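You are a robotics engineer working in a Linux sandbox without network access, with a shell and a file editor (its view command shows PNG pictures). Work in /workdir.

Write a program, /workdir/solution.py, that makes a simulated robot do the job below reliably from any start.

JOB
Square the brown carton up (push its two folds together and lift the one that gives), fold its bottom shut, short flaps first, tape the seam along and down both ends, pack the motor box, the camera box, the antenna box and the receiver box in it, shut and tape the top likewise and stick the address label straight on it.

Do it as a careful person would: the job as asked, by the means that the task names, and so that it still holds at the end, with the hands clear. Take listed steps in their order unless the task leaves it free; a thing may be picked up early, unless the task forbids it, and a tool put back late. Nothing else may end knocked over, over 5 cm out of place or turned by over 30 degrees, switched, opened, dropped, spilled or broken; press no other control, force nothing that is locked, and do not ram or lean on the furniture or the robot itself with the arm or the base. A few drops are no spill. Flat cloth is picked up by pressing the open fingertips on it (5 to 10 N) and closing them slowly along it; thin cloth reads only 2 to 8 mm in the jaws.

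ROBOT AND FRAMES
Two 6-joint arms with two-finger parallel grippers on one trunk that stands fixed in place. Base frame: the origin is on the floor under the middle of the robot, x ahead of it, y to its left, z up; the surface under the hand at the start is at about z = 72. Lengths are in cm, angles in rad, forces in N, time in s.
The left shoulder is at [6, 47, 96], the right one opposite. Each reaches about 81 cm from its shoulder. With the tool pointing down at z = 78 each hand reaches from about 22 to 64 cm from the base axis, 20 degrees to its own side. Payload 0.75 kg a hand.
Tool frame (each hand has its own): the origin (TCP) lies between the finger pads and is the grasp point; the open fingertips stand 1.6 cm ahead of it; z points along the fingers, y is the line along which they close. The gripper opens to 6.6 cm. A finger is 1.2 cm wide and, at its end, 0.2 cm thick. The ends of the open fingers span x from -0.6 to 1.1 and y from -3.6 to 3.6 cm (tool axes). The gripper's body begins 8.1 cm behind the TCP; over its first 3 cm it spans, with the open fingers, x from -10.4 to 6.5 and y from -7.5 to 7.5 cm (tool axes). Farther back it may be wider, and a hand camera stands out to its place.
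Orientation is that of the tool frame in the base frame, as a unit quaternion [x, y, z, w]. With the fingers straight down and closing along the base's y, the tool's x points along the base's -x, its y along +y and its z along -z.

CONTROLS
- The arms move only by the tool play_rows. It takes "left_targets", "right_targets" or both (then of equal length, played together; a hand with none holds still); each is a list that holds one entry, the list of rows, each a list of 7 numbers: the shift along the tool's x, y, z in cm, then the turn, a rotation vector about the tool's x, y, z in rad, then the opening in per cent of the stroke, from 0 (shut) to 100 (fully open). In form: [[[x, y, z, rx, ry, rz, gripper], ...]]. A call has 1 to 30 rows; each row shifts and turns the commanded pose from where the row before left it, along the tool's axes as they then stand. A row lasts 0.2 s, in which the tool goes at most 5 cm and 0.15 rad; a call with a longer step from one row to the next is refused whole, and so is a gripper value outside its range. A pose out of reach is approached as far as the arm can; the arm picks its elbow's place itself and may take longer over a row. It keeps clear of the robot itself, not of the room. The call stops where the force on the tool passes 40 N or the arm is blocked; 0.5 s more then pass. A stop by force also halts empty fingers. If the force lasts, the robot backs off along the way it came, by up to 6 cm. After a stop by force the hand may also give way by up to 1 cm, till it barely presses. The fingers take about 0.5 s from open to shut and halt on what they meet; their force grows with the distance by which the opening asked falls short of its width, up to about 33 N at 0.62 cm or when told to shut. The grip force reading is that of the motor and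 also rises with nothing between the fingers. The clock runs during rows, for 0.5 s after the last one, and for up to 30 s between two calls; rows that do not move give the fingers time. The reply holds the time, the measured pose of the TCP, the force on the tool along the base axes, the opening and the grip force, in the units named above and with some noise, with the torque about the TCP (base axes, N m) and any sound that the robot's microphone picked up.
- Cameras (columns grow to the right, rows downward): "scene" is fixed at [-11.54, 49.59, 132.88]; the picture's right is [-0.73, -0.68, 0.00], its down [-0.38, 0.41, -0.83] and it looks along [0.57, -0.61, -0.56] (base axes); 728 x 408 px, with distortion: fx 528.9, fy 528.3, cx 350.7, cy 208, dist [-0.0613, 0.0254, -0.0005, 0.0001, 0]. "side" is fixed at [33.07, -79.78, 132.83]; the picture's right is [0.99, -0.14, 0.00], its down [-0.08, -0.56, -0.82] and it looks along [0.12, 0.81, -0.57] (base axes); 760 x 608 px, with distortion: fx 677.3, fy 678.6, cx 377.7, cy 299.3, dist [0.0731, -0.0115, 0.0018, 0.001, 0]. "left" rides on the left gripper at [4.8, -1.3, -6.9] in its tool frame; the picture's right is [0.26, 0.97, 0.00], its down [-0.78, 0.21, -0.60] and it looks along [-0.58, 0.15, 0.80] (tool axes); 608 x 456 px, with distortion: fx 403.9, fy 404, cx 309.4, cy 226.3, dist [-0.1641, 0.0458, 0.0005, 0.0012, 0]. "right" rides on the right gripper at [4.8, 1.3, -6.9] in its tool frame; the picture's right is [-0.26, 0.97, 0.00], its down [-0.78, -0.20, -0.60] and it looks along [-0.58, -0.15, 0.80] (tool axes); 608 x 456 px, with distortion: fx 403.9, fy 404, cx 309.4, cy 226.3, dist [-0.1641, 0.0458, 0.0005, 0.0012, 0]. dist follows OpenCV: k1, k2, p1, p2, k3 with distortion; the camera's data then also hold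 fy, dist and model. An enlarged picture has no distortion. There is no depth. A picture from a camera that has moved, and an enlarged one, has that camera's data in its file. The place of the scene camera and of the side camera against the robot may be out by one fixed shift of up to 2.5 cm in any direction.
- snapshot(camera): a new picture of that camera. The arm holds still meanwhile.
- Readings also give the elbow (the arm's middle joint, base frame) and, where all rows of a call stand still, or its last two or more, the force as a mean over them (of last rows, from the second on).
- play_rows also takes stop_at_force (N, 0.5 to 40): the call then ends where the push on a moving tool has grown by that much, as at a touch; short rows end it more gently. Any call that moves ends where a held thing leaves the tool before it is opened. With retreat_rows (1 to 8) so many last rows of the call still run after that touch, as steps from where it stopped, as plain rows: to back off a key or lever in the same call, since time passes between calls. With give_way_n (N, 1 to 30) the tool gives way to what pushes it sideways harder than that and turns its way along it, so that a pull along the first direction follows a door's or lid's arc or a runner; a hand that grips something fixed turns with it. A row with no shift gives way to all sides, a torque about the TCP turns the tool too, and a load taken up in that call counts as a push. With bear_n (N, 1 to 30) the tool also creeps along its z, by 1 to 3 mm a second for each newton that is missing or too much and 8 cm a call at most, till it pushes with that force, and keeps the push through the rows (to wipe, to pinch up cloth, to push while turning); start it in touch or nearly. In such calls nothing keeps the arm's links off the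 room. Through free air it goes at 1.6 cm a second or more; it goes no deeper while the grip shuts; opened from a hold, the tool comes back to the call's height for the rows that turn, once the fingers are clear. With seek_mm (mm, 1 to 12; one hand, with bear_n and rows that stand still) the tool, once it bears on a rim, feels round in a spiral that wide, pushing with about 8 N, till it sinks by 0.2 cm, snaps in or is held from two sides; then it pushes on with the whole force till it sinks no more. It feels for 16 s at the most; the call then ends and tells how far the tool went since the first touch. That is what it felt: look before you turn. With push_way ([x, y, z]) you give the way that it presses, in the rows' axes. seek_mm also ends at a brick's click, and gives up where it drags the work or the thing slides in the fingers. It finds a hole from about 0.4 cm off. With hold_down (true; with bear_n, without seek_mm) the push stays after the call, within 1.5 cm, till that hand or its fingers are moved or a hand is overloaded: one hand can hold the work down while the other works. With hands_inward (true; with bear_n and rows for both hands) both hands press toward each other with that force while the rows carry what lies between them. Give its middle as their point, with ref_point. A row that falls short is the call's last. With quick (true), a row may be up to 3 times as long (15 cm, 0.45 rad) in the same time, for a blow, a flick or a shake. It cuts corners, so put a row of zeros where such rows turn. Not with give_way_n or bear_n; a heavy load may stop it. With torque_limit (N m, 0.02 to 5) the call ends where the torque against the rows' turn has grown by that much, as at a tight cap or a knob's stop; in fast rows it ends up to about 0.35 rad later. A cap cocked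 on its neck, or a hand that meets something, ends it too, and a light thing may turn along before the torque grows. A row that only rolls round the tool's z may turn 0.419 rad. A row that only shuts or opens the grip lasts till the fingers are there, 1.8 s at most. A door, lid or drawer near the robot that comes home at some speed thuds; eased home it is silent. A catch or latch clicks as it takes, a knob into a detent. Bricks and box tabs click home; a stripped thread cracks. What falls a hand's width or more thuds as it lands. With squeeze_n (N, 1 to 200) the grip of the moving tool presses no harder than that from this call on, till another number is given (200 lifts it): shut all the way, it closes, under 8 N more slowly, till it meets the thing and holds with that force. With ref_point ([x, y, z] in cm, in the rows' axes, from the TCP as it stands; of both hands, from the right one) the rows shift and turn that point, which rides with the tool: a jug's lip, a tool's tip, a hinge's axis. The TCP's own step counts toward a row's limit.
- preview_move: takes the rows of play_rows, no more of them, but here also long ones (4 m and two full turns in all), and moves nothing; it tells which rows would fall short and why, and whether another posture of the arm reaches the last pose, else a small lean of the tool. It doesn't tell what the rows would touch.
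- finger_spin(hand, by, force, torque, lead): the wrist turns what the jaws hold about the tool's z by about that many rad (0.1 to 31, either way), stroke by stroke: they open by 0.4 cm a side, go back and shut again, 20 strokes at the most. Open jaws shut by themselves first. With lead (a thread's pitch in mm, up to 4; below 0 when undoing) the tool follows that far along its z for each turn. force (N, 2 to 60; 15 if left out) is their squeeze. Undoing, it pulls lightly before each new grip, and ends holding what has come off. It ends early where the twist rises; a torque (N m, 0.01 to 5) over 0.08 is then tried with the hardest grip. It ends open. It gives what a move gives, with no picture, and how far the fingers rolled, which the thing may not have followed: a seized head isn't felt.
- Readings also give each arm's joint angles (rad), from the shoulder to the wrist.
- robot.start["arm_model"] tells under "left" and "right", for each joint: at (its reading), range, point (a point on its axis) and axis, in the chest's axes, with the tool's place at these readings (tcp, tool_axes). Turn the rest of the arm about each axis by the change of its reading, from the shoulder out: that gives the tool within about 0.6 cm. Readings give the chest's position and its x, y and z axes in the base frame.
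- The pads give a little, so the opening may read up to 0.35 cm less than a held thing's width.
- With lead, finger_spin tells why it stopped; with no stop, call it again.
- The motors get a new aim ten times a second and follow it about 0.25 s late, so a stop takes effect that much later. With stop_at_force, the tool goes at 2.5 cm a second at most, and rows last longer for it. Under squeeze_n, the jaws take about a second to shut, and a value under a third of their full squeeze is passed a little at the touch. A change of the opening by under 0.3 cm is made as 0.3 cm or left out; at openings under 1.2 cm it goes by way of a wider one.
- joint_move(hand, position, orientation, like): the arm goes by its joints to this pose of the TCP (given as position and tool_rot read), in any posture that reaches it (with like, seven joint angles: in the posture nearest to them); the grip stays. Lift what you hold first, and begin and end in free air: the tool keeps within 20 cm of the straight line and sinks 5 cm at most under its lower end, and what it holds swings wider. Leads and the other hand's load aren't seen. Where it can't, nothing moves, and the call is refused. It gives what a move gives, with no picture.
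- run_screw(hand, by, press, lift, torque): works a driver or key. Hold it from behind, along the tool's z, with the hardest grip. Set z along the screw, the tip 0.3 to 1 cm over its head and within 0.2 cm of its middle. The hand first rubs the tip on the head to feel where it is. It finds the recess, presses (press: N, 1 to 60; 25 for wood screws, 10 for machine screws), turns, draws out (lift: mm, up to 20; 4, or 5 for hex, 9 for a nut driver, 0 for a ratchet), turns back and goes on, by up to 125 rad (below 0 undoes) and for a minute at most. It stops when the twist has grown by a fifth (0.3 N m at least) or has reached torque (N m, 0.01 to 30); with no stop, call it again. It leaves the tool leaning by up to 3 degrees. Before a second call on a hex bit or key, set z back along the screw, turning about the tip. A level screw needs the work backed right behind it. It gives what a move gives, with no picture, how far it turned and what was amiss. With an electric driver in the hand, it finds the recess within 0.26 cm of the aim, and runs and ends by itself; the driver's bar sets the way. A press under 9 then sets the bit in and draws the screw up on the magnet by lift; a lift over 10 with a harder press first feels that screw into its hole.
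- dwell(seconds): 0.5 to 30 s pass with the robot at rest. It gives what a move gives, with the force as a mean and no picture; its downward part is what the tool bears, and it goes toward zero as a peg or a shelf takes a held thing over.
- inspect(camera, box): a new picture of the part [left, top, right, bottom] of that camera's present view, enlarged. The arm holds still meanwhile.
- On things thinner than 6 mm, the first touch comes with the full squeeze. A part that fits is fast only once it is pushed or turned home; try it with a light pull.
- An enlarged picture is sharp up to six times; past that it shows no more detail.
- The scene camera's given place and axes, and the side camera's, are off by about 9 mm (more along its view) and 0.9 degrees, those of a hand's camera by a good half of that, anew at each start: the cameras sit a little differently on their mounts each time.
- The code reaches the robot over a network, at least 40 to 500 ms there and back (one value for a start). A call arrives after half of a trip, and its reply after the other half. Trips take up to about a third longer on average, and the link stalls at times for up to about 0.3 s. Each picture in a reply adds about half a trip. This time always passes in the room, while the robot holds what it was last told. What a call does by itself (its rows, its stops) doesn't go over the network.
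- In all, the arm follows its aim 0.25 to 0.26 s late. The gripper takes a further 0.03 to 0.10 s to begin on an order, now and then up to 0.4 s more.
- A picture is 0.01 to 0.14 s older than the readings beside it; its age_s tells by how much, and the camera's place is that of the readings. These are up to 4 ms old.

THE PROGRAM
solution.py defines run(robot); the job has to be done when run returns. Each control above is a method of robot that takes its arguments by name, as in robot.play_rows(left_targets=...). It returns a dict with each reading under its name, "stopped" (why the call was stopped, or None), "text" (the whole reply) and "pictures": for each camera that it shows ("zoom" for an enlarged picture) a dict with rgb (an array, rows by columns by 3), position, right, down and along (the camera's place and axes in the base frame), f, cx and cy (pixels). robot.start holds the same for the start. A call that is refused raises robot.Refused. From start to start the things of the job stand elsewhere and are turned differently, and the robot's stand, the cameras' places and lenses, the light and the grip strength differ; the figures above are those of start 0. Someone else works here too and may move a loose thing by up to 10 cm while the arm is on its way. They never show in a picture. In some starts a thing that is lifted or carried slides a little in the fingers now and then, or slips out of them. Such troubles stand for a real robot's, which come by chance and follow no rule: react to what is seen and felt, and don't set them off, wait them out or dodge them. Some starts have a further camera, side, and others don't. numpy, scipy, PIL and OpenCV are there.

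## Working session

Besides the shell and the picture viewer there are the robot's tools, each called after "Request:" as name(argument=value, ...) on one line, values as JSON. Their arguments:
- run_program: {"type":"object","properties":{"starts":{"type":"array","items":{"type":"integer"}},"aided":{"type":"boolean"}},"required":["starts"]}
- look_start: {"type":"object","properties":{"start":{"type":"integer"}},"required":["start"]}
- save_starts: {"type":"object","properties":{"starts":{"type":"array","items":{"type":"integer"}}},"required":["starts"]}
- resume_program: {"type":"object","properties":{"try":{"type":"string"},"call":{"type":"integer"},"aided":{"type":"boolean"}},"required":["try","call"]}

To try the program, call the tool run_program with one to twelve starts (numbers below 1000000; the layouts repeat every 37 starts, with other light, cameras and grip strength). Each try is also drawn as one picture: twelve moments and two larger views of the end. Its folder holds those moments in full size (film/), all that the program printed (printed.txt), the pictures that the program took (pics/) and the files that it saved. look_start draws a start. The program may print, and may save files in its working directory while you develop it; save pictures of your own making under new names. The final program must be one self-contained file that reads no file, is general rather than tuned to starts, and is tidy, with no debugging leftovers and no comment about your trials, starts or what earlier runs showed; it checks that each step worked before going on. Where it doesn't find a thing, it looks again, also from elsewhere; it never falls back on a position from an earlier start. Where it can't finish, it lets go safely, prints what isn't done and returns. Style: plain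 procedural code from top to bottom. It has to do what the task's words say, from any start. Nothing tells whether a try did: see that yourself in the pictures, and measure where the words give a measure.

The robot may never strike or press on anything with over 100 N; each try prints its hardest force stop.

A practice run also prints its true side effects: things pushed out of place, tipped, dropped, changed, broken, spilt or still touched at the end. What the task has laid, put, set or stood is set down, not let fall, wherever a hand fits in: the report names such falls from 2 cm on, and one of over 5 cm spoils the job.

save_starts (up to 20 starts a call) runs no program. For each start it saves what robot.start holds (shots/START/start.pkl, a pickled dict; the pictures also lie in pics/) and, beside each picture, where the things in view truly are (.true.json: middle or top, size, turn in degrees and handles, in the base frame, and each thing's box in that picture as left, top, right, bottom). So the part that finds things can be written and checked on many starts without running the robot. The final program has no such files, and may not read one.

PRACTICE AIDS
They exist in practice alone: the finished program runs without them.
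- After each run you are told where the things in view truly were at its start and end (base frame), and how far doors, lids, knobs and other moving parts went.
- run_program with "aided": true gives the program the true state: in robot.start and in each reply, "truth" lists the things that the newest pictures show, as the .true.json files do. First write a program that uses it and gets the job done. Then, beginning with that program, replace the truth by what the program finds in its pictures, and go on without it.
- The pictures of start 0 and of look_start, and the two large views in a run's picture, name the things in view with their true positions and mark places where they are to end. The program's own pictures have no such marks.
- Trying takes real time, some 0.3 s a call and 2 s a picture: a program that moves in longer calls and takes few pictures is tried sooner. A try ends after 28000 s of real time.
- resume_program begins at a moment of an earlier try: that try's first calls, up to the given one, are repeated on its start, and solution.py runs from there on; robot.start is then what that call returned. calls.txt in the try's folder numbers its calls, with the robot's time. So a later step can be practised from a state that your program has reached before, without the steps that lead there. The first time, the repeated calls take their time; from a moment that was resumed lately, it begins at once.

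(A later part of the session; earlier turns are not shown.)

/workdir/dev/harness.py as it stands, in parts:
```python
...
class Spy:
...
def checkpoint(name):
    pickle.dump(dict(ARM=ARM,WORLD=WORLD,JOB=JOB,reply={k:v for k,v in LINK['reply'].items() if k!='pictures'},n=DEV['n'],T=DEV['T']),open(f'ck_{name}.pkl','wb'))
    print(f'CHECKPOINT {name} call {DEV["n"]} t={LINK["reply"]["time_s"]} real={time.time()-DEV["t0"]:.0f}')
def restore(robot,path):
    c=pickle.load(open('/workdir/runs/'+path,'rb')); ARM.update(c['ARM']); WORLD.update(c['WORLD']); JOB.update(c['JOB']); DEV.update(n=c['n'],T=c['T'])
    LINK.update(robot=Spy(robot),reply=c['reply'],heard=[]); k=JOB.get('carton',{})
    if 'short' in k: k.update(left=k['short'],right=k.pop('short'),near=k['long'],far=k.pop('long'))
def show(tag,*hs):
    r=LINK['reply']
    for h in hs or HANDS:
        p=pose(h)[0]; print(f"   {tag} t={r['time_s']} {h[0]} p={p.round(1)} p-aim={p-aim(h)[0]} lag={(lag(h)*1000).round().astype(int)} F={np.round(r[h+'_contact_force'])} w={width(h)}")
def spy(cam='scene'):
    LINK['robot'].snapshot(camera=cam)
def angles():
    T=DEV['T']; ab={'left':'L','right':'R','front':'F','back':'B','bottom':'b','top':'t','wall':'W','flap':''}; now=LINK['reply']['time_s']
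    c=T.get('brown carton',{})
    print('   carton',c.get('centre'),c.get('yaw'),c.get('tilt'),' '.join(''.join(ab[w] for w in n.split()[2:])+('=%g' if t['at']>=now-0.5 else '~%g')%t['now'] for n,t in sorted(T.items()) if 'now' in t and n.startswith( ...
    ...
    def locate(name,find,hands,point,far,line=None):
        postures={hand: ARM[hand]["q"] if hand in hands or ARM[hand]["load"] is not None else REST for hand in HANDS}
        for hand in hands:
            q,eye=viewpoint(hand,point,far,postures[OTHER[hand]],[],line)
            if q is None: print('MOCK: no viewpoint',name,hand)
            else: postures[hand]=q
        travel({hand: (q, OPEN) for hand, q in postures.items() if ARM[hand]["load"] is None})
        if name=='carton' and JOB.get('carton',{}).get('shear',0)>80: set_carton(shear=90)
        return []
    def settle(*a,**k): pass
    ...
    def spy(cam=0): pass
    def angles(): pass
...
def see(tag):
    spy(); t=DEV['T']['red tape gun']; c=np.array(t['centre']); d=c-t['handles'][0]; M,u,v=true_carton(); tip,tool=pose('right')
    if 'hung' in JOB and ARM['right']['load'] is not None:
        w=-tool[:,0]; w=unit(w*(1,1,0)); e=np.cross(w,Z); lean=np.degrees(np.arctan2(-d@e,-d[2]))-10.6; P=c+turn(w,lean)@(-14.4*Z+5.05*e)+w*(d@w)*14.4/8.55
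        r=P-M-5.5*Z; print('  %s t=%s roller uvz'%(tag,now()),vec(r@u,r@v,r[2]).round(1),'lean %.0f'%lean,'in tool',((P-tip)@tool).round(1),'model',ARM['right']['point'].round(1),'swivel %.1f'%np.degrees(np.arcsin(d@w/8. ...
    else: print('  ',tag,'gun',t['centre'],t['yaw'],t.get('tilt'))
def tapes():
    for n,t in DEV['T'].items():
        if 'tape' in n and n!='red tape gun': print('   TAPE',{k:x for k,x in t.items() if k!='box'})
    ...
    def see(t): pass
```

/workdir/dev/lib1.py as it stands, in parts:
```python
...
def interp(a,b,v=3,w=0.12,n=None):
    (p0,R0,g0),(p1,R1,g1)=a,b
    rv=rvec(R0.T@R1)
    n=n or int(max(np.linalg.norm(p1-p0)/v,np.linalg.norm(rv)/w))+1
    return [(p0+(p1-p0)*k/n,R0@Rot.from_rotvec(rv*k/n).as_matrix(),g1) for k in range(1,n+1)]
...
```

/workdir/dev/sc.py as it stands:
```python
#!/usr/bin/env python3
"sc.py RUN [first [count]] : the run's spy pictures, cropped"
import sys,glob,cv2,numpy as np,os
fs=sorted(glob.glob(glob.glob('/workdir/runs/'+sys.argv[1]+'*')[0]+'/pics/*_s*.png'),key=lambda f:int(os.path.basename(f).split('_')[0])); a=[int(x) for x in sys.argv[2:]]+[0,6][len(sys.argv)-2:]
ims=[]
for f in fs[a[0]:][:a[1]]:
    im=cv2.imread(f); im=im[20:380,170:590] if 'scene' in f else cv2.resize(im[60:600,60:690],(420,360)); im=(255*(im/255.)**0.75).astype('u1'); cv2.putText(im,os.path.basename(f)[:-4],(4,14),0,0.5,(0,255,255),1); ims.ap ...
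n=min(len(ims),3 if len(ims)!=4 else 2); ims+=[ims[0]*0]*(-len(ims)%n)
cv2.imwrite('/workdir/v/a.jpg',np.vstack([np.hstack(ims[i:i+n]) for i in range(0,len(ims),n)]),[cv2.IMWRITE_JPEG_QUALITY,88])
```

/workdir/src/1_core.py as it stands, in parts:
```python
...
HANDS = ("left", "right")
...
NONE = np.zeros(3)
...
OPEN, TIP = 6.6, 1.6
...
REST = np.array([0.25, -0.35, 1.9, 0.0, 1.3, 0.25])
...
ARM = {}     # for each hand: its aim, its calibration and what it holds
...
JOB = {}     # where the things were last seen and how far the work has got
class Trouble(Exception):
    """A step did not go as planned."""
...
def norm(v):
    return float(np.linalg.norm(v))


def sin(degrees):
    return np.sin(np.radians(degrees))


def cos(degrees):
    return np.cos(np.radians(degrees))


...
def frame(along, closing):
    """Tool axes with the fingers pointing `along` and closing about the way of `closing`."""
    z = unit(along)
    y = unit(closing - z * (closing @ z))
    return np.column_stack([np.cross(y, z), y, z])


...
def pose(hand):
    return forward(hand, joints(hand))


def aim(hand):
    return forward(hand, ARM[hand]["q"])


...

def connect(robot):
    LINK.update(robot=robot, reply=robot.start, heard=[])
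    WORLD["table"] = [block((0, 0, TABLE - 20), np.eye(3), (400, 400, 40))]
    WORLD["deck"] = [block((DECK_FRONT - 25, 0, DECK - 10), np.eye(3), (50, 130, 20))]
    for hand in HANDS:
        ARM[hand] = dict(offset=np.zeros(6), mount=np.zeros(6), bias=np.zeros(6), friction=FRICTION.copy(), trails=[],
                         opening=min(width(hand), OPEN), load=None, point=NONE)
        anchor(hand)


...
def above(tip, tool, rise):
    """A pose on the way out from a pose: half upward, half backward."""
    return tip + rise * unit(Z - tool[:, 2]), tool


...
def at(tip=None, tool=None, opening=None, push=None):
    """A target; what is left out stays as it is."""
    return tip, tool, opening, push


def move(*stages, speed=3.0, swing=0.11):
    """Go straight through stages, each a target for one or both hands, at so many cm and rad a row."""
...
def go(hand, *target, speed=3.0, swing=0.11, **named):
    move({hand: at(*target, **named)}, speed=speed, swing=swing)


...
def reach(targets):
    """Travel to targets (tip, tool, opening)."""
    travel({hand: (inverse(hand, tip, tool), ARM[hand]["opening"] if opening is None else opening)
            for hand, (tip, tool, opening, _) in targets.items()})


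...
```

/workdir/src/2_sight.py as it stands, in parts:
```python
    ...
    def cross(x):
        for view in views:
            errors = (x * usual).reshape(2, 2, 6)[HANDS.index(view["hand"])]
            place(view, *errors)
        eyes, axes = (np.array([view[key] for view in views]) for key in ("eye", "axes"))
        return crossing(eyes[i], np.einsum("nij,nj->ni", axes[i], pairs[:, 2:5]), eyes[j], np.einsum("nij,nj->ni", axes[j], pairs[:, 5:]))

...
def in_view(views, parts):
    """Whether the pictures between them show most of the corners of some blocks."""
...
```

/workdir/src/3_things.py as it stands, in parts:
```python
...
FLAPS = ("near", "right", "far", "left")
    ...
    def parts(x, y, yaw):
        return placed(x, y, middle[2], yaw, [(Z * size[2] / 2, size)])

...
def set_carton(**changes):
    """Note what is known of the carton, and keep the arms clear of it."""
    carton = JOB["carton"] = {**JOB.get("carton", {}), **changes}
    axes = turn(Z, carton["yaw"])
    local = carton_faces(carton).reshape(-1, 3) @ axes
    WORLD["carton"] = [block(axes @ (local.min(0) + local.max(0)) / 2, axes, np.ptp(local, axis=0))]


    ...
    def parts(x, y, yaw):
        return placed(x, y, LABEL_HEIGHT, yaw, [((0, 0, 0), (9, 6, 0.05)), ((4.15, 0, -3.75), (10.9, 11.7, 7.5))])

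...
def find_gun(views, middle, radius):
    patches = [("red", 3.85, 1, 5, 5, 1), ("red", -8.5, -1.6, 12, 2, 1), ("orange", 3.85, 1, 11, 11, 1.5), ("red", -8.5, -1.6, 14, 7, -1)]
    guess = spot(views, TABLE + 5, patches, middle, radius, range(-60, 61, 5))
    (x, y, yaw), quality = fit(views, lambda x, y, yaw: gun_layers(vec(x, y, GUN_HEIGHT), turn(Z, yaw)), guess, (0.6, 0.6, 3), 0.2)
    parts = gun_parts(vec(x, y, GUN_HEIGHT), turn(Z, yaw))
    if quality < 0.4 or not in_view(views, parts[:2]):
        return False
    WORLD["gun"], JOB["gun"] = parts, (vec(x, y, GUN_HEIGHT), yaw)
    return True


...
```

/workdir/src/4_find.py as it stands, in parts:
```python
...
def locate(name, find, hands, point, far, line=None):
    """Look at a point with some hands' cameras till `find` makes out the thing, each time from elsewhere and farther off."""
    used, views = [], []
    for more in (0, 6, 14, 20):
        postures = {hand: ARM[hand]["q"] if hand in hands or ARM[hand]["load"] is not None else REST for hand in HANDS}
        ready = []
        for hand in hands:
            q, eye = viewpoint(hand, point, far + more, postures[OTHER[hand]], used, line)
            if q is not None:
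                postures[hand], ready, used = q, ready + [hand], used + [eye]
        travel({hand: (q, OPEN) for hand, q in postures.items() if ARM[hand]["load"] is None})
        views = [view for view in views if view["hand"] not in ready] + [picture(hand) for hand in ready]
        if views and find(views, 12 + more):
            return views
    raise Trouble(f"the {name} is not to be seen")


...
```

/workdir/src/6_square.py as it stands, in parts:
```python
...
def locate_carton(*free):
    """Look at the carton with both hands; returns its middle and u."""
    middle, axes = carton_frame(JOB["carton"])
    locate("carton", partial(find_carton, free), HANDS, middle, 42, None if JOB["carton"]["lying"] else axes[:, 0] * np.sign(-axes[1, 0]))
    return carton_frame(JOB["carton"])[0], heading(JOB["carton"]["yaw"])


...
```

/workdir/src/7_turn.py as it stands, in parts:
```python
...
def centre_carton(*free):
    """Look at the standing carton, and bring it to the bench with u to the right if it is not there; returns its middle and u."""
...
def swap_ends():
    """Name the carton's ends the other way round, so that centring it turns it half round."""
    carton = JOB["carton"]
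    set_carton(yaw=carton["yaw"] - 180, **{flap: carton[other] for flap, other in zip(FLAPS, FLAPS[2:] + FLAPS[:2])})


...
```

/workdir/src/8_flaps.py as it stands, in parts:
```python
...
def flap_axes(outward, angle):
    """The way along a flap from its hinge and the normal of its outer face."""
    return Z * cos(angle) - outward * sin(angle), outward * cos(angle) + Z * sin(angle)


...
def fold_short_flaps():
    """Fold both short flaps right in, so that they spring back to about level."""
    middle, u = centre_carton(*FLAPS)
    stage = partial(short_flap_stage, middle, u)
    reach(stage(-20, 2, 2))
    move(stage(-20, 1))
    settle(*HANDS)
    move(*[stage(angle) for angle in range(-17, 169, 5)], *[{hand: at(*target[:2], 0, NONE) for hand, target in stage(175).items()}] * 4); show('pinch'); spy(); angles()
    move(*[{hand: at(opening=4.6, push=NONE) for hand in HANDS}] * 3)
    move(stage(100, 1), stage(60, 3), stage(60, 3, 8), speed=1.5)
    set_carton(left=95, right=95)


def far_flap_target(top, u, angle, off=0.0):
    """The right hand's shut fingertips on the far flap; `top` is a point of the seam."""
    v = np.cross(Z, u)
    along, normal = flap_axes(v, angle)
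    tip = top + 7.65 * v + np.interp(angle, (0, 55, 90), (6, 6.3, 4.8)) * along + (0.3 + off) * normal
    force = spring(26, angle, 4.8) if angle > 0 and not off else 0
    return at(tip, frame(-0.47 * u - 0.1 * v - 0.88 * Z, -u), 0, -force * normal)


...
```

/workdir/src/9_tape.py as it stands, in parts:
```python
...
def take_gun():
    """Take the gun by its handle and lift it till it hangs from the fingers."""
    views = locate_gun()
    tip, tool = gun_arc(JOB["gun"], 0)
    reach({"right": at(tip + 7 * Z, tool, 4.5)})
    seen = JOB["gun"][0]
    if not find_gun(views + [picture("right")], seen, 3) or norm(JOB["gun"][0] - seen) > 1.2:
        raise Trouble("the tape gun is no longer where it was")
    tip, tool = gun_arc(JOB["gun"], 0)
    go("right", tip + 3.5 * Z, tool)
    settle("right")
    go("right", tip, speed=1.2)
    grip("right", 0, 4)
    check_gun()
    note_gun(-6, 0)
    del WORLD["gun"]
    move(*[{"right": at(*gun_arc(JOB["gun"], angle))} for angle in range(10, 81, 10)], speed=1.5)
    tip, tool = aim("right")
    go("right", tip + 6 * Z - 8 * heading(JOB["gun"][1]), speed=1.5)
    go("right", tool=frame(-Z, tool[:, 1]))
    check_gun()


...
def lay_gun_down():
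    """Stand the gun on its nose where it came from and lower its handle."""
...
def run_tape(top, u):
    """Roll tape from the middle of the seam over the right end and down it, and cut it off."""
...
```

Request:
resume_program(try="076_start0", call=165, aided=true)

```text
start 0: the program ran to its end; ended at 319 s after 32 calls; force stops 0; side effects: ct motor is still touched; ct camera is still touched; ct antenna is still touched; ct receiver is still touched; picture: runs/077_start0/film.png
truly, at the start (base frame, cm): brown carton middle [44.3, -10.8, 72.2], turned -108.0 degrees; motor box middle [37.4, 23.9, 74.0], turned 157.0 degrees; brown carton inside top [40.1, -9.4, 79.8], turned -108.0 degrees; camera box middle [31.3, 6.9, 73.8], turned 117.0 degrees; antenna box middle [46.6, 22.0, 73.4], turned -79.0 degrees; receiver box middle [41.0, 9.2, 73.2], turned 88.0 degrees; address label middle [56.1, 13.2, 79.5], turned -66.0 degrees; label feeder middle [59.6, 14.8, 75.7], turned -66.0 degrees; brown carton left bottom flap middle [37.3, -4.9, 72.8], turned to 0.0 degrees (shut 90.0, open 0.0); brown carton back bottom flap middle [31.3, -22.4, 73.1], turned to 0.0 degrees (shut 90.0, open 0.0); brown carton front bottom flap middle [35.9, -8.1, 72.2], turned to 0.0 degrees (shut 90.0, open 0.0); brown carton back wall middle [39.8, -25.1, 73.1], turned to 178.0 degrees (shut 90.0, open 0.0); brown carton right bottom flap middle [30.6, -25.8, 72.4], turned to -0.0 degrees (shut 90.0, open 0.0); brown carton left wall middle [45.4, -7.5, 72.8], turned to 2.0 degrees (shut 90.0, open 0.0); brown carton right wall middle [38.7, -28.4, 72.4], turned to 2.0 degrees (shut 90.0, open 0.0); brown carton back top flap middle [48.2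, -27.8, 73.1], turned to 0.0 degrees (shut 90.0, open 0.0)
truly, at the end (base frame, cm): brown carton middle [31.8, -9.6, 84.6], turned -91.0 degrees; motor box middle [13.9, 4.6, 85.3], turned 89.0 degrees; brown carton inside top [39.5, -9.7, 89.1], turned -91.0 degrees; camera box middle [14.1, -5.1, 85.1], turned 178.0 degrees; antenna box middle [4.0, 4.7, 84.7], turned 179.0 degrees; receiver box middle [3.9, -4.9, 84.5], turned -1.0 degrees; address label middle [56.1, 13.2, 79.5], turned -66.0 degrees; brown carton right bottom flap middle [39.5, -17.3, 88.9], turned to 96.5 degrees (shut 90.0, open 0.0); brown carton left bottom flap middle [39.5, -2.5, 88.9], turned to 96.4 degrees (shut 90.0, open 0.0); brown carton left wall middle [39.6, 1.3, 84.6], turned to 88.4 degrees (shut 90.0, open 0.0); brown carton right wall middle [39.3, -21.1, 84.6], turned to 88.4 degrees (shut 90.0, open 0.0); brown carton back bottom flap middle [44.1, -10.2, 92.0], turned to 53.4 degrees (shut 90.0, open 0.0); brown carton front bottom flap middle [34.8, -9.7, 92.1], turned to 51.7 degrees (shut 90.0, open 0.0); brown carton back wall middle [47.1, -10.2, 84.6], turned to 91.6 degrees (shut 90.0, open 0.0); brown carton left top flap middle [39.6, 1.3, 76.2], turned to -0.0 degrees (shut 90.0, open 0.0); brown carton right top flap middle [39.3, -21.1, 76.2], turned to -0.0 degrees (shut 90.0, open 0.0)
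truly, parts that move: brown carton left bottom flap turns from 90 (shut) to 0 (open) degrees: 0 at the start, 0 to 96.5 on the way, 96.4 at the end; brown carton back bottom flap turns from 90 (shut) to 0 (open) degrees: 0 at the start, 0 to 90.6 on the way, 53.4 at the end; brown carton front bottom flap turns from 90 (shut) to 0 (open) degrees: 0 at the start, -0.5 to 90.6 on the way, 51.7 at the end; brown carton back wall turns from 90 (shut) to 0 (open) degrees: 178 at the start, 90.7 to 178 on the way, 91.6 at the end; brown carton right bottom flap turns from 90 (shut) to 0 (open) degrees: -0 at the start, -0 to 96.7 on the way, 96.5 at the end; brown carton left wall turns from 90 (shut) to 0 (open) degrees: 2 at the start, 2 to 89.3 on the way, 88.4 at the end; brown carton right wall turns from 90 (shut) to 0 (open) degrees: 2 at the start, 2 to 89.3 on the way, 88.4 at the end; brown carton back top flap turns from 90 (shut) to 0 (open) degrees: 0 at the start, 0 to 5.2 on the way, 4.2 at the end
-aim=[ 0.19  0.19 -0.21] lag=[ 2 -2  2 15 -4  8] F=[-13.  12.   0.] w=6.61
   near14 t=301.9 r p=[42.1 -9.5 89.9] p-aim=[-0.06  0.02 -0.54] lag=[-10 -16  14  24 -12  -8] F=[-5. -7. 11.] w=0.0
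   carton [32.2, -9.6, 84.6] -91.0 90 Bb=90.6 Bt=4.8 BW=91.3 Fb=25.7 Ft=-0.5 Lb=96.4 Lt~-0 LW=88.7 Rb=96.6 Rt=-0 RW=88.7
   near33 t=303.4 l p=[37.7 -5.2 95.2] p-aim=[-0.28 -0.14 -0.02] lag=[-6 -1  5 11 -6 -4] F=[-14.  11.   4.] w=6.61
   near33 t=303.4 r p=[42.2 -9.6 89.9] p-aim=[ 0.01 -0.06 -0.6 ] lag=[ -8 -17  14  24 -12  -8] F=[-3. -5. 10.] w=0.0
   carton [32.2, -9.6, 84.6] -91.0 90 Bb=90.6 Bt=4.9 BW=91.3 Fb=47.2 Ft=-0.5 Lb=96.4 Lt~-0 LW=88.7 Rb=96.6 Rt=-0 RW=88.7
   near52 t=305.0 l p=[39.5 -5.  93.9] p-aim=[ 0.02 -0.02  0.08] lag=[ -2   3  -1   7   5 -16] F=[-10.   6.   7.] w=6.61
   near52 t=305.0 r p=[42.2 -9.5 89.9] p-aim=[ 0.05 -0.02 -0.54] lag=[ -8 -17  16  24 -12  -8] F=[-0. -2. 11.] w=0.0
   carton [32.2, -9.6, 84.6] -91.0 90 Bb=90.6 Bt=5.2 BW=91.3 Fb=73.3 Ft=-0.8 Lb=96.4 Lt=-0 LW=88.7 Rb=96.6 Rt~-0 RW=88.7
   near71 t=306.5 l p=[40.1 -4.9 91.5] p-aim=[ 0.34  0.14 -0.33] lag=[  2  -7   7  20   1 -23] F=[-1. -1. 10.] w=6.61
   near71 t=306.5 r p=[42.3 -9.5 89.9] p-aim=[ 0.07 -0.01 -0.54] lag=[ -8 -17  16  24 -11  -6] F=[ 8.  5. 15.] w=0.0
   carton [32.2, -9.6, 84.6] -91.0 90 Bb=90.6 Bt=5 BW=91.3 Fb=90.6 Ft~-0.8 Lb=96.4 Lt=-0 LW=88.7 Rb=96.6 Rt~-0 RW=88.7
   near90 t=308.1 l p=[40.  -4.7 90. ] p-aim=[ 0.92  0.38 -0.19] lag=[ 11  -8  13  25   2 -29] F=[ 8. -6. 12.] w=6.58
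   near90 t=308.1 r p=[42.2 -9.5 89.9] p-aim=[ 0.06 -0.02 -0.59] lag=[ -8 -17  14  24  -9  -5] F=[-1.  2. 13.] w=0.0
   carton [32.1, -9.6, 84.6] -91.0 90 Bb=90.6 Bt=4.7 BW=91.3 Fb=90.6 Ft~-0.8 Lb=96.4 Lt=-0 LW=88.7 Rb=96.6 Rt~-0 RW=88.7
   down t=309.4 l p=[40.  -4.7 89.9] p-aim=[ 0.84  0.34 -0.21] lag=[  9  -6   8  22   8 -24] F=[ 1.  2. 19.] w=6.58
   down t=309.4 r p=[42.1 -9.5 89.9] p-aim=[-0.05  0.03 -0.6 ] lag=[-10 -17  14  24 -11  -5] F=[-1.  2. 12.] w=0.0
   carton [32.1, -9.6, 84.6] -91.0 90 Bb=90.6 Bt=4.2 BW=91.3 Fb=90.6 Ft~-0.8 Lb=96.4 Lt=-0 LW=88.7 Rb=96.6 Rt~-0 RW=88.7
   held t=312.2 l p=[39.9 -4.7 90. ] p-aim=[ 0.82  0.34 -0.15] lag=[  9  -5   8  22   7 -24] F=[ 2. -1. 20.] w=6.58
   carton [31.8, -9.6, 84.6] -91.0 90 Bb=53.4 Bt~4.2 BW=91.6 Fb=51.7 Ft=1.8 Lb=96.4 Lt=-0 LW=88.4 Rb=96.5 Rt=-0 RW=88.4
CHECKPOINT creased call 194 t=315.0 real=52
     318.5 carton  x 39.4 y -9.3 yaw -89.4 N50 R95 F56 L95 err [-0.   0.2  0.1] yaw 1.6 q=0.91 cpu 0.6
END t 318.5 calls 197 real 56
```

```bash
cd /workdir && head -14 runs/077*/printed.txt
```

```text
   carton [31.6, -9.3, 84.6] -91.0 88 Bb=13.4 Bt=1.3 BW=92.6 Fb=3.5 Ft=-0.1 Lb=96.5 Lt=-0 LW=87.4 Rb=96.6 Rt~-0 RW=87.4
   far14 t=291.1 l p=[31.4 -7.2 95.5] p-aim=[-0.05 -0.14 -0.2 ] lag=[-3 -6  3  2  3 -8] F=[-4. -0.  2.] w=0.25
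   far14 t=291.1 r p=[46.3 -9.9 95.4] p-aim=[ 0.67 -0.42 -0.49] lag=[ 13 -17  14   2  -4  -8] F=[22.  9.  2.] w=0.0
   carton [31.4, -9.3, 84.6] -91.0 89 Bb=32 Bt=1.3 BW=92.6 Fb=3 Ft=3.5 Lb=96.5 Lt~-0 LW=87.4 Rb=96.6 Rt=-0 RW=87.4
   far33 t=292.6 l p=[31.4 -7.2 95.4] p-aim=[-0.09 -0.13 -0.22] lag=[-3 -6  3  2  1 -8] F=[-4.  1.  3.] w=0.25
   far33 t=292.6 r p=[44.4 -9.8 94.9] p-aim=[ 0.6  -0.33 -0.3 ] lag=[ 13 -10   6  -3   2   0] F=[20.  8.  5.] w=0.0
   carton [31.4, -9.4, 84.6] -91.0 90 Bb=52.1 Bt=1.3 BW=92.6 Fb=2.2 Ft=4.3 Lb=96.5 Lt~-0 LW=87.4 Rb=96.6 Rt=-0 RW=87.4
   far52 t=294.2 l p=[31.4 -7.2 95.4] p-aim=[-0.05 -0.16 -0.21] lag=[ -4  -6   3   5   5 -11] F=[-2.  1.  4.] w=0.25
   far52 t=294.2 r p=[42.7 -9.8 93.6] p-aim=[ 0.39 -0.25 -0.43] lag=[  7 -11   6   4  -1  -4] F=[12.  6.  2.] w=0.0
   carton [31.5, -9.4, 84.6] -91.0 90 Bb=69.9 Bt=2.7 BW=92.6 Fb=1.2 Ft=2.9 Lb=96.5 Lt~-0 LW=87.4 Rb=96.6 Rt=-0 RW=87.4
   far71 t=295.7 l p=[31.5 -7.2 95.3] p-aim=[ 0.04 -0.15 -0.33] lag=[ -4  -8   3   9   8 -10] F=[ 0. -2.  2.] w=0.25
   far71 t=295.7 r p=[41.9 -9.8 92. ] p-aim=[ 0.08 -0.26 -0.19] lag=[ 1 -4  2 11 -7 -1] F=[-8. -9.  3.] w=0.0
   carton [32.0, -9.2, 84.6] -91.0 90 Bb=89.6 Bt=3.6 BW=92.6 Fb=-0.4 Ft=0.3 Lb=96.4 Lt~-0 LW=87.4 Rb=96.6 Rt=-0 RW=87.4
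   far90 t=297.4 l p=[31.8 -7.1 95.4] p-aim=[ 0.3  -0.07 -0.24] lag=[ 1 -8  5  7  7  1] F=[ 5. -6.  4.] w=0.22
```

```bash
cd /workdir && python3 - <<'E'
s=open('src/8_flaps.py').read()
i=s.index('def far_flap_target')
s=s[:i]+'''def long_flap_point(top, outward, angle, off=0.0):
    """Where a fingertip bears on a long flap, and the force that folds it there; `top` is a point of the seam."""
    along, normal = flap_axes(outward, angle)
    lever = np.interp(angle, (55, 90), (5.8, 4.8))
    moment = np.interp(angle - min(JOB["carton"]["far" if outward[0] > 0 else "near"], 0), (-5, 10, 90), (0, 22, 33))
    return top + 7.65 * outward + lever * along + (0.3 + off) * normal, -moment / lever * normal * (not off)


def far_flap_target(top, u, angle, off=0.0):
    """The right hand's shut fingertips on the far flap; they end nearly upright, so that they grip the card."""
    v, lean = np.cross(Z, u), np.interp(angle, (40, 90), (26, 12))
    tip, push = long_flap_point(top, v, angle, off)
    return at(tip, frame(-u * sin(lean) - 0.1 * v - Z * cos(lean), -u), 0, push)


def near_flap_target(top, u, angle, opening, aside=0.0, push=NONE):
    """The left hand astride the near flap; `aside` is how far the middle of the hand stands toward the seam."""
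    v = np.cross(Z, u)
    return at(long_flap_point(top, -v, angle, -0.3)[0] + aside * v, frame(u - Z, -v), opening, push)


def lift_off(hand, by):
    tip = aim(hand)[0]
    move({hand: at(tip + 0.5 * Z, push=NONE)}, {hand: at(tip + by)}, speed=2)


def fold_long_flaps(top, u):
    """Fold each long flap down while the other hand holds the carton against the push; they spring back about half way."""
    v, near, far = np.cross(Z, u), JOB["carton"]["near"], JOB["carton"]["far"] - 5
    left, right = top - 3 * u, top + u
    hold, start = near_flap_target(left, u, near, OPEN), far_flap_target(right, u, far, 1.5)
    reach({"left": at(*above(*hold[:2], 8), OPEN), "right": at(*above(start[0] + 2 * Z, start[1], 4), 0)})
    move({"left": hold, "right": start}, speed=1.5)
    settle(*HANDS, within=0.3)
    move(*[{"left": near_flap_target(left, u, near * k, OPEN * k)} for k in (0.8, 0.6, 0.4, 0.2, 0, 0)])
    targets = [far_flap_target(right, u, angle) for angle in np.arange(90, far, -5)[::-1]]
    move(*[{"right": target, "left": at(push=-(target[3] @ v) * v)} for target in targets], {"right": at(push=-14 * Z)},
         *[{"left": near_flap_target(left, u, min(near, 0) * k, OPEN * k, k)} for k in (0.3, 0.6, 1)])
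    pushes = [(angle, long_flap_point(left, -v, angle)[1]) for angle in np.arange(90, min(near, 0) - 6, -5)[::-1]]
    move(*[{"left": near_flap_target(left - u, u, angle, OPEN, 3.1 + 0.2 * sin(angle), push), "right": at(push=-14 * Z - 0.8 * (push @ v) * v)}
           for angle, push in pushes], {"left": at(push=-15 * Z)}, speed=2)
    lift_off("right", 8 * Z + 5 * u)
    lift_off("left", 8 * Z)
    set_carton(near=50, far=50)


def hold_flaps(top, u):
    """Press both long flaps down near the left end, with one of the left hand's fingers on each."""
    tool, point = frame(u - Z, -np.cross(Z, u)), top - 8 * u
    reach({"left": at(point + 9 * Z, tool, OPEN)})
    go("left", point + 5 * Z)
    settle("left")
    move({"left": at(point + 3 * Z, push=-3 * Z)}, *[{"left": at(point + 0.2 * Z, opening=5, push=-16 * Z)}] * 2, speed=0.7)
    set_carton(near=90, far=90)
    if not -1.3 < (pose("left")[0] - top)[2] < 1.2:
        raise Trouble("the long flaps do not lie flat")
'''
s=s.replace("; show('pinch'); spy(); angles()","")
open('src/8_flaps.py','w').write(s)
s=open('src/4_find.py').read()
s=s.replace('''        postures = {hand: ARM[hand]["q"] if hand in hands or ARM[hand]["load"] is not None else REST for hand in HANDS}''','''        postures = {hand: ARM[hand]["q"] if hand in hands or busy(hand) else REST for hand in HANDS}''')
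s=s.replace('''postures.items() if ARM[hand]["load"] is None})''','''postures.items() if not busy(hand)})''')
open('src/4_find.py','w').write(s)
s=open('dev/harness.py').read()
s=s.replace('''ARM[hand]["load"] is not None else REST''','''busy(hand) else REST''').replace('''postures.items() if ARM[hand]["load"] is None})''','''postures.items() if not busy(hand)})''')
open('dev/harness.py','w').write(s)
s=open('src/1_core.py').read()
s=s.replace('''def connect(robot):''','''def busy(hand):
    return ARM[hand]["load"] is not None or ARM[hand]["push"].any()


def connect(robot):''')
open('src/1_core.py','w').write(s)
s=open('src/6_square.py').read()
s=s.replace('''    """Look at the carton with both hands; returns its middle and u."""''','''    """Look at the carton with the free hands; returns its middle and u."""''')
s=s.replace('''    locate("carton", partial(find_carton, free), HANDS, middle, 42, None if JOB["carton"]["lying"] else axes[:, 0] * np.sign(-axes[1, 0]))''','''    line = None if JOB["carton"]["lying"] else axes[:, 0] * np.sign(-axes[1, 0])
    locate("carton", partial(find_carton, free), [hand for hand in HANDS if not busy(hand)], middle, 42, line)''')
open('src/6_square.py','w').write(s)
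E
cat > dev/m5.py <<'E'
def main(robot):
    restore(robot,'077_start0/ck_creased.pkl'); JOB['gun home']=JOB['gun']
    middle,u=centre_carton(*FLAPS); top=middle+5.5*Z
    hold_flaps(top,u); spy(); angles(); show('held','left'); locate_carton('near','far')
    take_gun(); see('hung'); checkpoint('gun')
    run_tape(top,u); checkpoint('cut')
    lift_off('left',5*Z); spy(); angles()
    lay_gun_down(); see('laid'); checkpoint('laid')
    tapes(); swap_ends(); centre_carton(); checkpoint('turned')
E
dev/mk dev/m5.py && python3 dev/mock.py 0 077_start0/ck_creased.pkl | tail -4
```

```text
04:52:57
    raise Trouble("the long flaps do not lie flat")
<run_path>.Trouble: the long flaps do not lie flat
END t 325.2 calls 198 real 0
MOCK OK 4 calls 325.2 s
```

```bash
cd /workdir && echo "    def pose(hand): return aim(hand)" >> dev/harness.py && dev/mk dev/m5.py && python3 dev/mock.py 0 077_start0/ck_creased.pkl | tail -4
```

```text
04:53:04
CHECKPOINT laid call 224 t=388.0 real=1
CHECKPOINT turned call 243 t=439.1 real=2
END t 439.1 calls 243 real 2
MOCK OK 49 calls 439.1 s
```

Request:
resume_program(try="077_start0", call=194, aided=true)

```text
start 0: the program ran to its end; ended at 334 s after 13 calls; force stops 0; side effects: ct carton back bottom is still touched; ct carton front bottom is still touched; ct motor is still touched; ct camera is still touched; ct antenna is still touched; ct receiver is still touched; picture: runs/078_start0/film.png
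truly, at the start (base frame, cm): brown carton middle [44.3, -10.8, 72.2], turned -108.0 degrees; motor box middle [37.4, 23.9, 74.0], turned 157.0 degrees; brown carton inside top [40.1, -9.4, 79.8], turned -108.0 degrees; camera box middle [31.3, 6.9, 73.8], turned 117.0 degrees; antenna box middle [46.6, 22.0, 73.4], turned -79.0 degrees; receiver box middle [41.0, 9.2, 73.2], turned 88.0 degrees; address label middle [56.1, 13.2, 79.5], turned -66.0 degrees; label feeder middle [59.6, 14.8, 75.7], turned -66.0 degrees; brown carton left bottom flap middle [37.3, -4.9, 72.8], turned to 0.0 degrees (shut 90.0, open 0.0); brown carton back bottom flap middle [31.3, -22.4, 73.1], turned to 0.0 degrees (shut 90.0, open 0.0); brown carton front bottom flap middle [35.9, -8.1, 72.2], turned to 0.0 degrees (shut 90.0, open 0.0); brown carton back wall middle [39.8, -25.1, 73.1], turned to 178.0 degrees (shut 90.0, open 0.0); brown carton right bottom flap middle [30.6, -25.8, 72.4], turned to -0.0 degrees (shut 90.0, open 0.0); brown carton left wall middle [45.4, -7.5, 72.8], turned to 2.0 degrees (shut 90.0, open 0.0); brown carton right wall middle [38.7, -28.4, 72.4], turned to 2.0 degrees (shut 90.0, open 0.0); brown carton back top flap middle [48.2, -27.8, 73.1], turned to 0.0 degrees (shut 90.0, open 0.0)
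truly, at the end (base frame, cm): brown carton middle [31.9, -9.6, 84.6], turned -91.0 degrees; motor box middle [13.9, 4.6, 85.3], turned 89.0 degrees; brown carton inside top [39.6, -9.7, 89.1], turned -91.0 degrees; camera box middle [14.1, -5.1, 85.1], turned 178.0 degrees; antenna box middle [4.0, 4.7, 84.7], turned 179.0 degrees; receiver box middle [3.9, -4.9, 84.5], turned -1.0 degrees; address label middle [56.1, 13.2, 79.5], turned -66.0 degrees; brown carton left bottom flap middle [39.6, -2.5, 88.9], turned to 96.4 degrees (shut 90.0, open 0.0); brown carton left wall middle [39.8, 1.3, 84.6], turned to 88.4 degrees (shut 90.0, open 0.0); brown carton front bottom flap middle [35.8, -9.7, 89.7], turned to 90.6 degrees (shut 90.0, open 0.0); brown carton back bottom flap middle [43.5, -10.2, 89.7], turned to 90.2 degrees (shut 90.0, open 0.0); red tape gun middle [49.9, -50.3, 74.9], turned -6.0 degrees; brown carton back wall middle [47.3, -10.2, 84.6], turned to 91.6 degrees (shut 90.0, open 0.0); brown carton left top flap middle [39.8, 1.3, 76.1], turned to -0.0 degrees (shut 90.0, open 0.0); brown carton right bottom flap middle [39.6, -17.3, 88.9], turned to 96.5 degrees (shut 90.0, open 0.0); brown carton front top flap middle [32.0, -9.6, 75.8], turned to 1.0 degrees (shut 90.0, open 0.0)
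truly, parts that move: brown carton left bottom flap turns from 90 (shut) to 0 (open) degrees: 0 at the start, 0 to 96.5 on the way, 96.4 at the end; brown carton back bottom flap turns from 90 (shut) to 0 (open) degrees: 0 at the start, 0 to 90.6 on the way, 90.2 at the end; brown carton front bottom flap turns from 90 (shut) to 0 (open) degrees: 0 at the start, -0.5 to 90.6 on the way, 90.6 at the end; brown carton back wall turns from 90 (shut) to 0 (open) degrees: 178 at the start, 90.9 to 178 on the way, 91.6 at the end; brown carton right bottom flap turns from 90 (shut) to 0 (open) degrees: -0 at the start, -0 to 96.6 on the way, 96.5 at the end; brown carton left wall turns from 90 (shut) to 0 (open) degrees: 2 at the start, 2 to 89.1 on the way, 88.4 at the end; brown carton right wall turns from 90 (shut) to 0 (open) degrees: 2 at the start, 2 to 89.1 on the way, 88.4 at the end; brown carton back top flap turns from 90 (shut) to 0 (open) degrees: 0 at the start, 0 to 5.2 on the way, 1.9 at the end
     318.5 carton  x 39.4 y -9.5 yaw -89.4 N50 R95 F56 L95 err [-0.1  0.   0.1] yaw 1.6 q=0.91 cpu 0.6
   carton [31.9, -9.6, 84.6] -91.0 90 Bb=90 Bt=1.9 BW=91.7 Fb=90.6 Ft=1.1 Lb=96.4 Lt=-0 LW=88.3 Rb=96.5 Rt~-0 RW~88.4
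   held t=326.1 l p=[39.4 -1.2 90. ] p-aim=[ 0.12  0.31 -0.31] lag=[  0  -1   4  40  -3 -13] F=[ 2.  1. 21.] w=4.96
     327.3 carton  x 39.6 y -9.2 yaw -89.7 N90 F90 err [0.  0.4 0.1] yaw 1.3 q=0.92 cpu 0.5
     331.2 gun err [0.3 0.8] yaw -0.6 q=0.71 cpu 0.2 (old)
     333.6 find_gun gun NOT FOUND q=0.32
Traceback (most recent call last):
  File "solution.py", line 1706, in run
    try: main(robot)
         ~~~~^^^^^^^
  File "solution.py", line 1749, in main
    take_gun(); see('hung'); checkpoint('gun')
    ~~~~~~~~^^
  File "solution.py", line 1560, in take_gun
    raise Trouble("the tape gun is no longer where it was")
<run_path>.Trouble: the tape gun is no longer where it was
END t 333.6 calls 207 real 32
```

```bash
cd /workdir && head -32 runs/078*/printed.txt | cut -c1-200; python3 dev/sc.py 078 2 9
```

```text
     318.5 carton  x 39.4 y -9.5 yaw -89.4 N50 R95 F56 L95 err [-0.1  0.   0.1] yaw 1.6 q=0.91 cpu 0.6
   carton [31.9, -9.6, 84.6] -91.0 90 Bb=90 Bt=1.9 BW=91.7 Fb=90.6 Ft=1.1 Lb=96.4 Lt=-0 LW=88.3 Rb=96.5 Rt~-0 RW~88.4
   held t=326.1 l p=[39.4 -1.2 90. ] p-aim=[ 0.12  0.31 -0.31] lag=[  0  -1   4  40  -3 -13] F=[ 2.  1. 21.] w=4.96
     327.3 carton  x 39.6 y -9.2 yaw -89.7 N90 F90 err [0.  0.4 0.1] yaw 1.3 q=0.92 cpu 0.5
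     331.2 gun err [0.3 0.8] yaw -0.6 q=0.71 cpu 0.2 (old)
     333.6 find_gun gun NOT FOUND q=0.32
Traceback (most recent call last):
  File "solution.py", line 1706, in run
    try: main(robot)
         ~~~~^^^^^^^
  File "solution.py", line 1749, in main
    take_gun(); see('hung'); checkpoint('gun')
    ~~~~~~~~^^
  File "solution.py", line 1560, in take_gun
    raise Trouble("the tape gun is no longer where it was")
<run_path>.Trouble: the tape gun is no longer where it was
END t 333.6 calls 207 real 32Traceback (most recent call last):
  File "/workdir/dev/sc.py", line 8, in <module>
    n=min(len(ims),3 if len(ims)!=4 else 2); ims+=[ims[0]*0]*(-len(ims)%n)
                                                   ~~~^^^
IndexError: list index out of range
```

```bash
cd /workdir && cat dev/sv.py; python3 dev/sv.py 078 -2
```

```text
#!/usr/bin/env python3
"sv.py RUN [first [count [step]]] : recorded views with the WORLD of the following view drawn in"
from vw import *
run=glob.glob('/workdir/runs/'+sys.argv[1]+'*')[0]; fs=sorted(glob.glob(run+'/view_*.pkl')); a=[int(x) for x in sys.argv[2:]]+[None]*3
V=[load(f) for f in fs]; idx=list(range(len(V))); idx=idx[a[0]:] if a[0] is None or a[0]<=0 else [i for i in idx if V[i]['n']>=a[0]]; idx=idx[::a[2]][:a[1] or 12]; ims=[]
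for i in idx:
    v=V[i]; im=v['rgb'].copy(); im[v['hidden']]=im[v['hidden']]*0.6+np.array([0,0,50]); W=next((w for w in V[i+1:] if w['t']>v['t']),v)['WORLD']
    if not os.environ.get('RAW'):
      for n,ps in W.items():
        if n not in('table','deck','unseen'):
            for p in ps: outline(im,v,corners(p))
    else: im=v['rgb'].copy()
    cv2.putText(im,'%d %s t%s'%(v['n'],v['hand'][0],v['t']),(4,22),0,0.8,(255,255,0),2); ims.append(im)
sheet(ims,min(len(ims),4 if len(ims)>6 else 3 if len(ims)>4 or len(ims)==3 else 2),400 if len(ims)>6 else 500)
```

View /workdir/v/a.jpg

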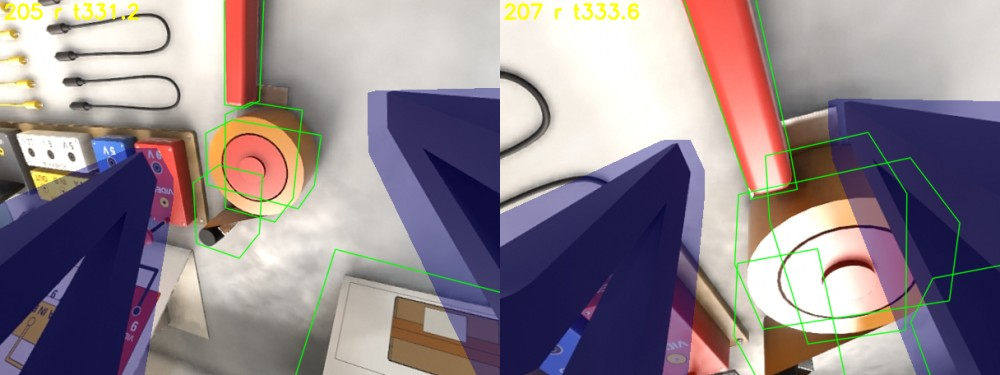

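```bash
cd /workdir && python3 - <<'E'
s=open('src/3_things.py').read()
s=s.replace("    if quality < 0.4 or not in_view(views, parts[:2]):","    if quality < (0.4 if radius > 5 else 0.1) or not in_view(views, parts[:2]):")
open('src/3_things.py','w').write(s)
s=open('src/9_tape.py').read()
s=s.replace("norm(JOB[\"gun\"][0] - seen) > 1.2","norm(JOB[\"gun\"][0] - seen) > 2")
open('src/9_tape.py','w').write(s)
E
dev/mk dev/m5.py
```

```text
04:54:37
```

Request:
resume_program(try="077_start0", call=194, aided=true)

```text
start 0: the program ran to its end; ended at 479 s after 94 calls; force stops 0; side effects: ct motor is still touched; ct camera is still touched; ct antenna is still touched; ct receiver is still touched; picture: runs/079_start0/film.png
truly, at the start (base frame, cm): brown carton middle [44.3, -10.8, 72.2], turned -108.0 degrees; motor box middle [37.4, 23.9, 74.0], turned 157.0 degrees; brown carton inside top [40.1, -9.4, 79.8], turned -108.0 degrees; camera box middle [31.3, 6.9, 73.8], turned 117.0 degrees; antenna box middle [46.6, 22.0, 73.4], turned -79.0 degrees; receiver box middle [41.0, 9.2, 73.2], turned 88.0 degrees; address label middle [56.1, 13.2, 79.5], turned -66.0 degrees; label feeder middle [59.6, 14.8, 75.7], turned -66.0 degrees; brown carton left bottom flap middle [37.3, -4.9, 72.8], turned to 0.0 degrees (shut 90.0, open 0.0); brown carton back bottom flap middle [31.3, -22.4, 73.1], turned to 0.0 degrees (shut 90.0, open 0.0); brown carton front bottom flap middle [35.9, -8.1, 72.2], turned to 0.0 degrees (shut 90.0, open 0.0); brown carton back wall middle [39.8, -25.1, 73.1], turned to 178.0 degrees (shut 90.0, open 0.0); brown carton right bottom flap middle [30.6, -25.8, 72.4], turned to -0.0 degrees (shut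 90.0, open 0.0); brown carton left wall middle [45.4, -7.5, 72.8], turned to 2.0 degrees (shut 90.0, open 0.0); brown carton right wall middle [38.7, -28.4, 72.4], turned to 2.0 degrees (shut 90.0, open 0.0); brown carton back top flap middle [48.2, -27.8, 73.1], turned to 0.0 degrees (shut 90.0, open 0.0)
truly, at the end (base frame, cm): brown carton middle [47.0, -9.8, 84.6], turned 89.0 degrees; motor box middle [13.9, 4.6, 85.3], turned 89.0 degrees; brown carton inside top [39.3, -9.7, 89.1], turned 89.0 degrees; camera box middle [14.1, -5.1, 85.1], turned 178.0 degrees; antenna box middle [4.0, 4.7, 84.7], turned 179.0 degrees; receiver box middle [3.9, -4.9, 84.5], turned -1.0 degrees; address label middle [56.1, 13.2, 79.5], turned -66.0 degrees; brown carton right bottom flap middle [39.4, -2.1, 88.8], turned to 97.2 degrees (shut 90.0, open 0.0); brown carton left bottom flap middle [39.2, -16.9, 88.9], turned to 96.4 degrees (shut 90.0, open 0.0); brown carton right wall middle [39.5, 1.7, 84.6], turned to 88.5 degrees (shut 90.0, open 0.0); brown carton left wall middle [39.0, -20.7, 84.6], turned to 88.5 degrees (shut 90.0, open 0.0); brown carton back bottom flap middle [35.4, -9.2, 89.7], turned to 90.6 degrees (shut 90.0, open 0.0); brown carton front bottom flap middle [43.1, -9.8, 89.7], turned to 90.5 degrees (shut 90.0, open 0.0); brown carton back wall middle [31.6, -9.1, 84.6], turned to 91.5 degrees (shut 90.0, open 0.0); brown carton right top flap middle [39.5, 1.7, 76.2], turned to -0.0 degrees (shut 90.0, open 0.0); brown carton left top flap middle [39.0, -20.7, 76.2], turned to -0.0 degrees (shut 90.0, open 0.0)
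truly, parts that move: brown carton left bottom flap turns from 90 (shut) to 0 (open) degrees: 0 at the start, 0 to 101 on the way, 96.4 at the end; brown carton back bottom flap turns from 90 (shut) to 0 (open) degrees: 0 at the start, 0 to 91.1 on the way, 90.6 at the end; brown carton front bottom flap turns from 90 (shut) to 0 (open) degrees: 0 at the start, 0 to 90.8 on the way, 90.5 at the end; brown carton back wall turns from 90 (shut) to 0 (open) degrees: 178 at the start, 91.5 to 178 on the way, 91.5 at the end; brown carton right bottom flap turns from 90 (shut) to 0 (open) degrees: -0 at the start, -0 to 108.2 on the way, 97.2 at the end; brown carton left wall turns from 90 (shut) to 0 (open) degrees: 2 at the start, 2 to 88.5 on the way, 88.5 at the end; brown carton right wall turns from 90 (shut) to 0 (open) degrees: 2 at the start, 2 to 88.5 on the way, 88.5 at the end; brown carton back top flap turns from 90 (shut) to 0 (open) degrees: 0 at the start, 0 to 2.4 on the way, 1 at the end
0.70 cpu 0.3 (old)
     335.2 gun err [0.2 0.8] yaw 0.2 q=0.32 cpu 0.4 
  hung t=351.8 roller uvz [ 46.8  19.6 -10.5] lean -0 in tool [-4.  -4.3 20.9] model [-2.7 -3.4 21. ] swivel 13.6 F [-18.   2.  -9.] w 2.16 M [39.6 -9.7 84.6] -91 
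CHECKPOINT gun call 217 t=351.8 real=30
  beside t=354.4 roller uvz [24.6  2.   4.8] lean 9 in tool [-4.4 -4.1 20.5] model [-2.7 -3.4 21. ] swivel 7.6 F [15.  4.  5.] w 2.16 M [39.6 -9.7 84.6] -91 
   hung [-6.67  1.  ] 0.8188801354633035
  above t=359.6 roller uvz [-1.8  1.7  3. ] lean 24 in tool [-5.  -3.9 20.3] model [-3.  -3.4 21. ] swivel 9.0 F [14.  9.  2.] w 2.16 M [39.6 -9.7 84.6] -91 
      361.6 heard: rip
  down t=361.6 roller uvz [-1.1  1.8  0.7] lean 23 in tool [-4.9 -3.9 20.4] model [-3.  -3.4 21. ] swivel 9.4 F [15. 10. 10.] w 2.16 M [39.6 -9.7 84.6] -91 
  slide (np.float64(-6.6716766357421875), np.float64(0.8120374022891383))
      367.6 heard: rip, rip, rip
  edge t=367.6 roller uvz [13.2  1.7 -0.3] lean 29 in tool [-4.8 -3.8 20.3] model [-2.9 -3.4 20.2] swivel 9.6 F [7. 3. 0.] w 2.16 M [39.6 -9.7 84.6] -91 
  corner t=370.8 roller uvz [9.9 1.2 1.3] lean 68 in tool [-4.4 -3.6 20.4] model [-2.9 -3.4 20.2] swivel 14.8 F [ 1.  0. -0.] w 2.16 M [39.6 -9.7 84.6] -91 
      373.5 heard: rip
  tab t=373.5 roller uvz [7.6 1.1 0.8] lean 79 in tool [-3.9 -0.6 20.7] model [-2.9 -3.4 20.2] swivel 14.8 F [ 1. -4. 16.] w 2.44 M [39.6 -9.7 84.6] -91 
  lean t=376.5 roller uvz [5.1 2.1 0.6] lean 45 in tool [-4.2 -0.9 20.8] model [-2.9 -3.4 20.2] swivel 14.0 F [-10.  -4.  17.] w 2.46 M [39.6 -9.7 84.6] -91 
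      379.6 heard: snap
  off t=379.6 roller uvz [23.7  1.9 -6.7] lean 24 in tool [-4.6 -5.9 20. ] model [-2.9 -3.4 20.2] swivel 10.3 F [-7.  1. -6.] w 2.24 M [39.6 -9.7 84.6] -91 
CHECKPOINT cut call 239 t=381.2 real=55
   carton [31.9, -9.6, 84.6] -91.0 90 Bb=90.9 Bt~2.4 BW=91.5 Fb=90.8 Ft~0.2 Lb=100.7 Lt=-0 LW=88.5 Rb=103.5 Rt~-0 RW=88.5
   laid gun [50.7, -50.1, 74.9] -6.0 0
CHECKPOINT laid call 248 t=398.8 real=67
     402.6 carton  x 39.3 y -9.4 yaw -270.3 err [-0.2  0.2  0.1] yaw 0.7 q=0.90 cpu 0.3
     420.9 carton  x 42.3 y -5.4 yaw -228.9 err [-0.2  0.6  0.1] yaw -0.9 q=0.91 cpu 0.4
     440.2 carton  x 44.5 y -3.9 yaw -139.8 err [0.4 1.2 0.1] yaw 2.2 q=0.91 cpu 0.3
     459.4 carton  x 35.1 y -8.4 yaw -90.5 err [-0.4  0.8  0.1] yaw 1.5 q=0.89 cpu 0.2
     478.2 carton  x 39.0 y -9.0 yaw -90.1 err [-0.4  0.8  0.1] yaw 0.9 q=0.90 cpu 0.3
CHECKPOINT turned call 288 t=478.2 real=119
END t 478.2 calls 288 real 119
```

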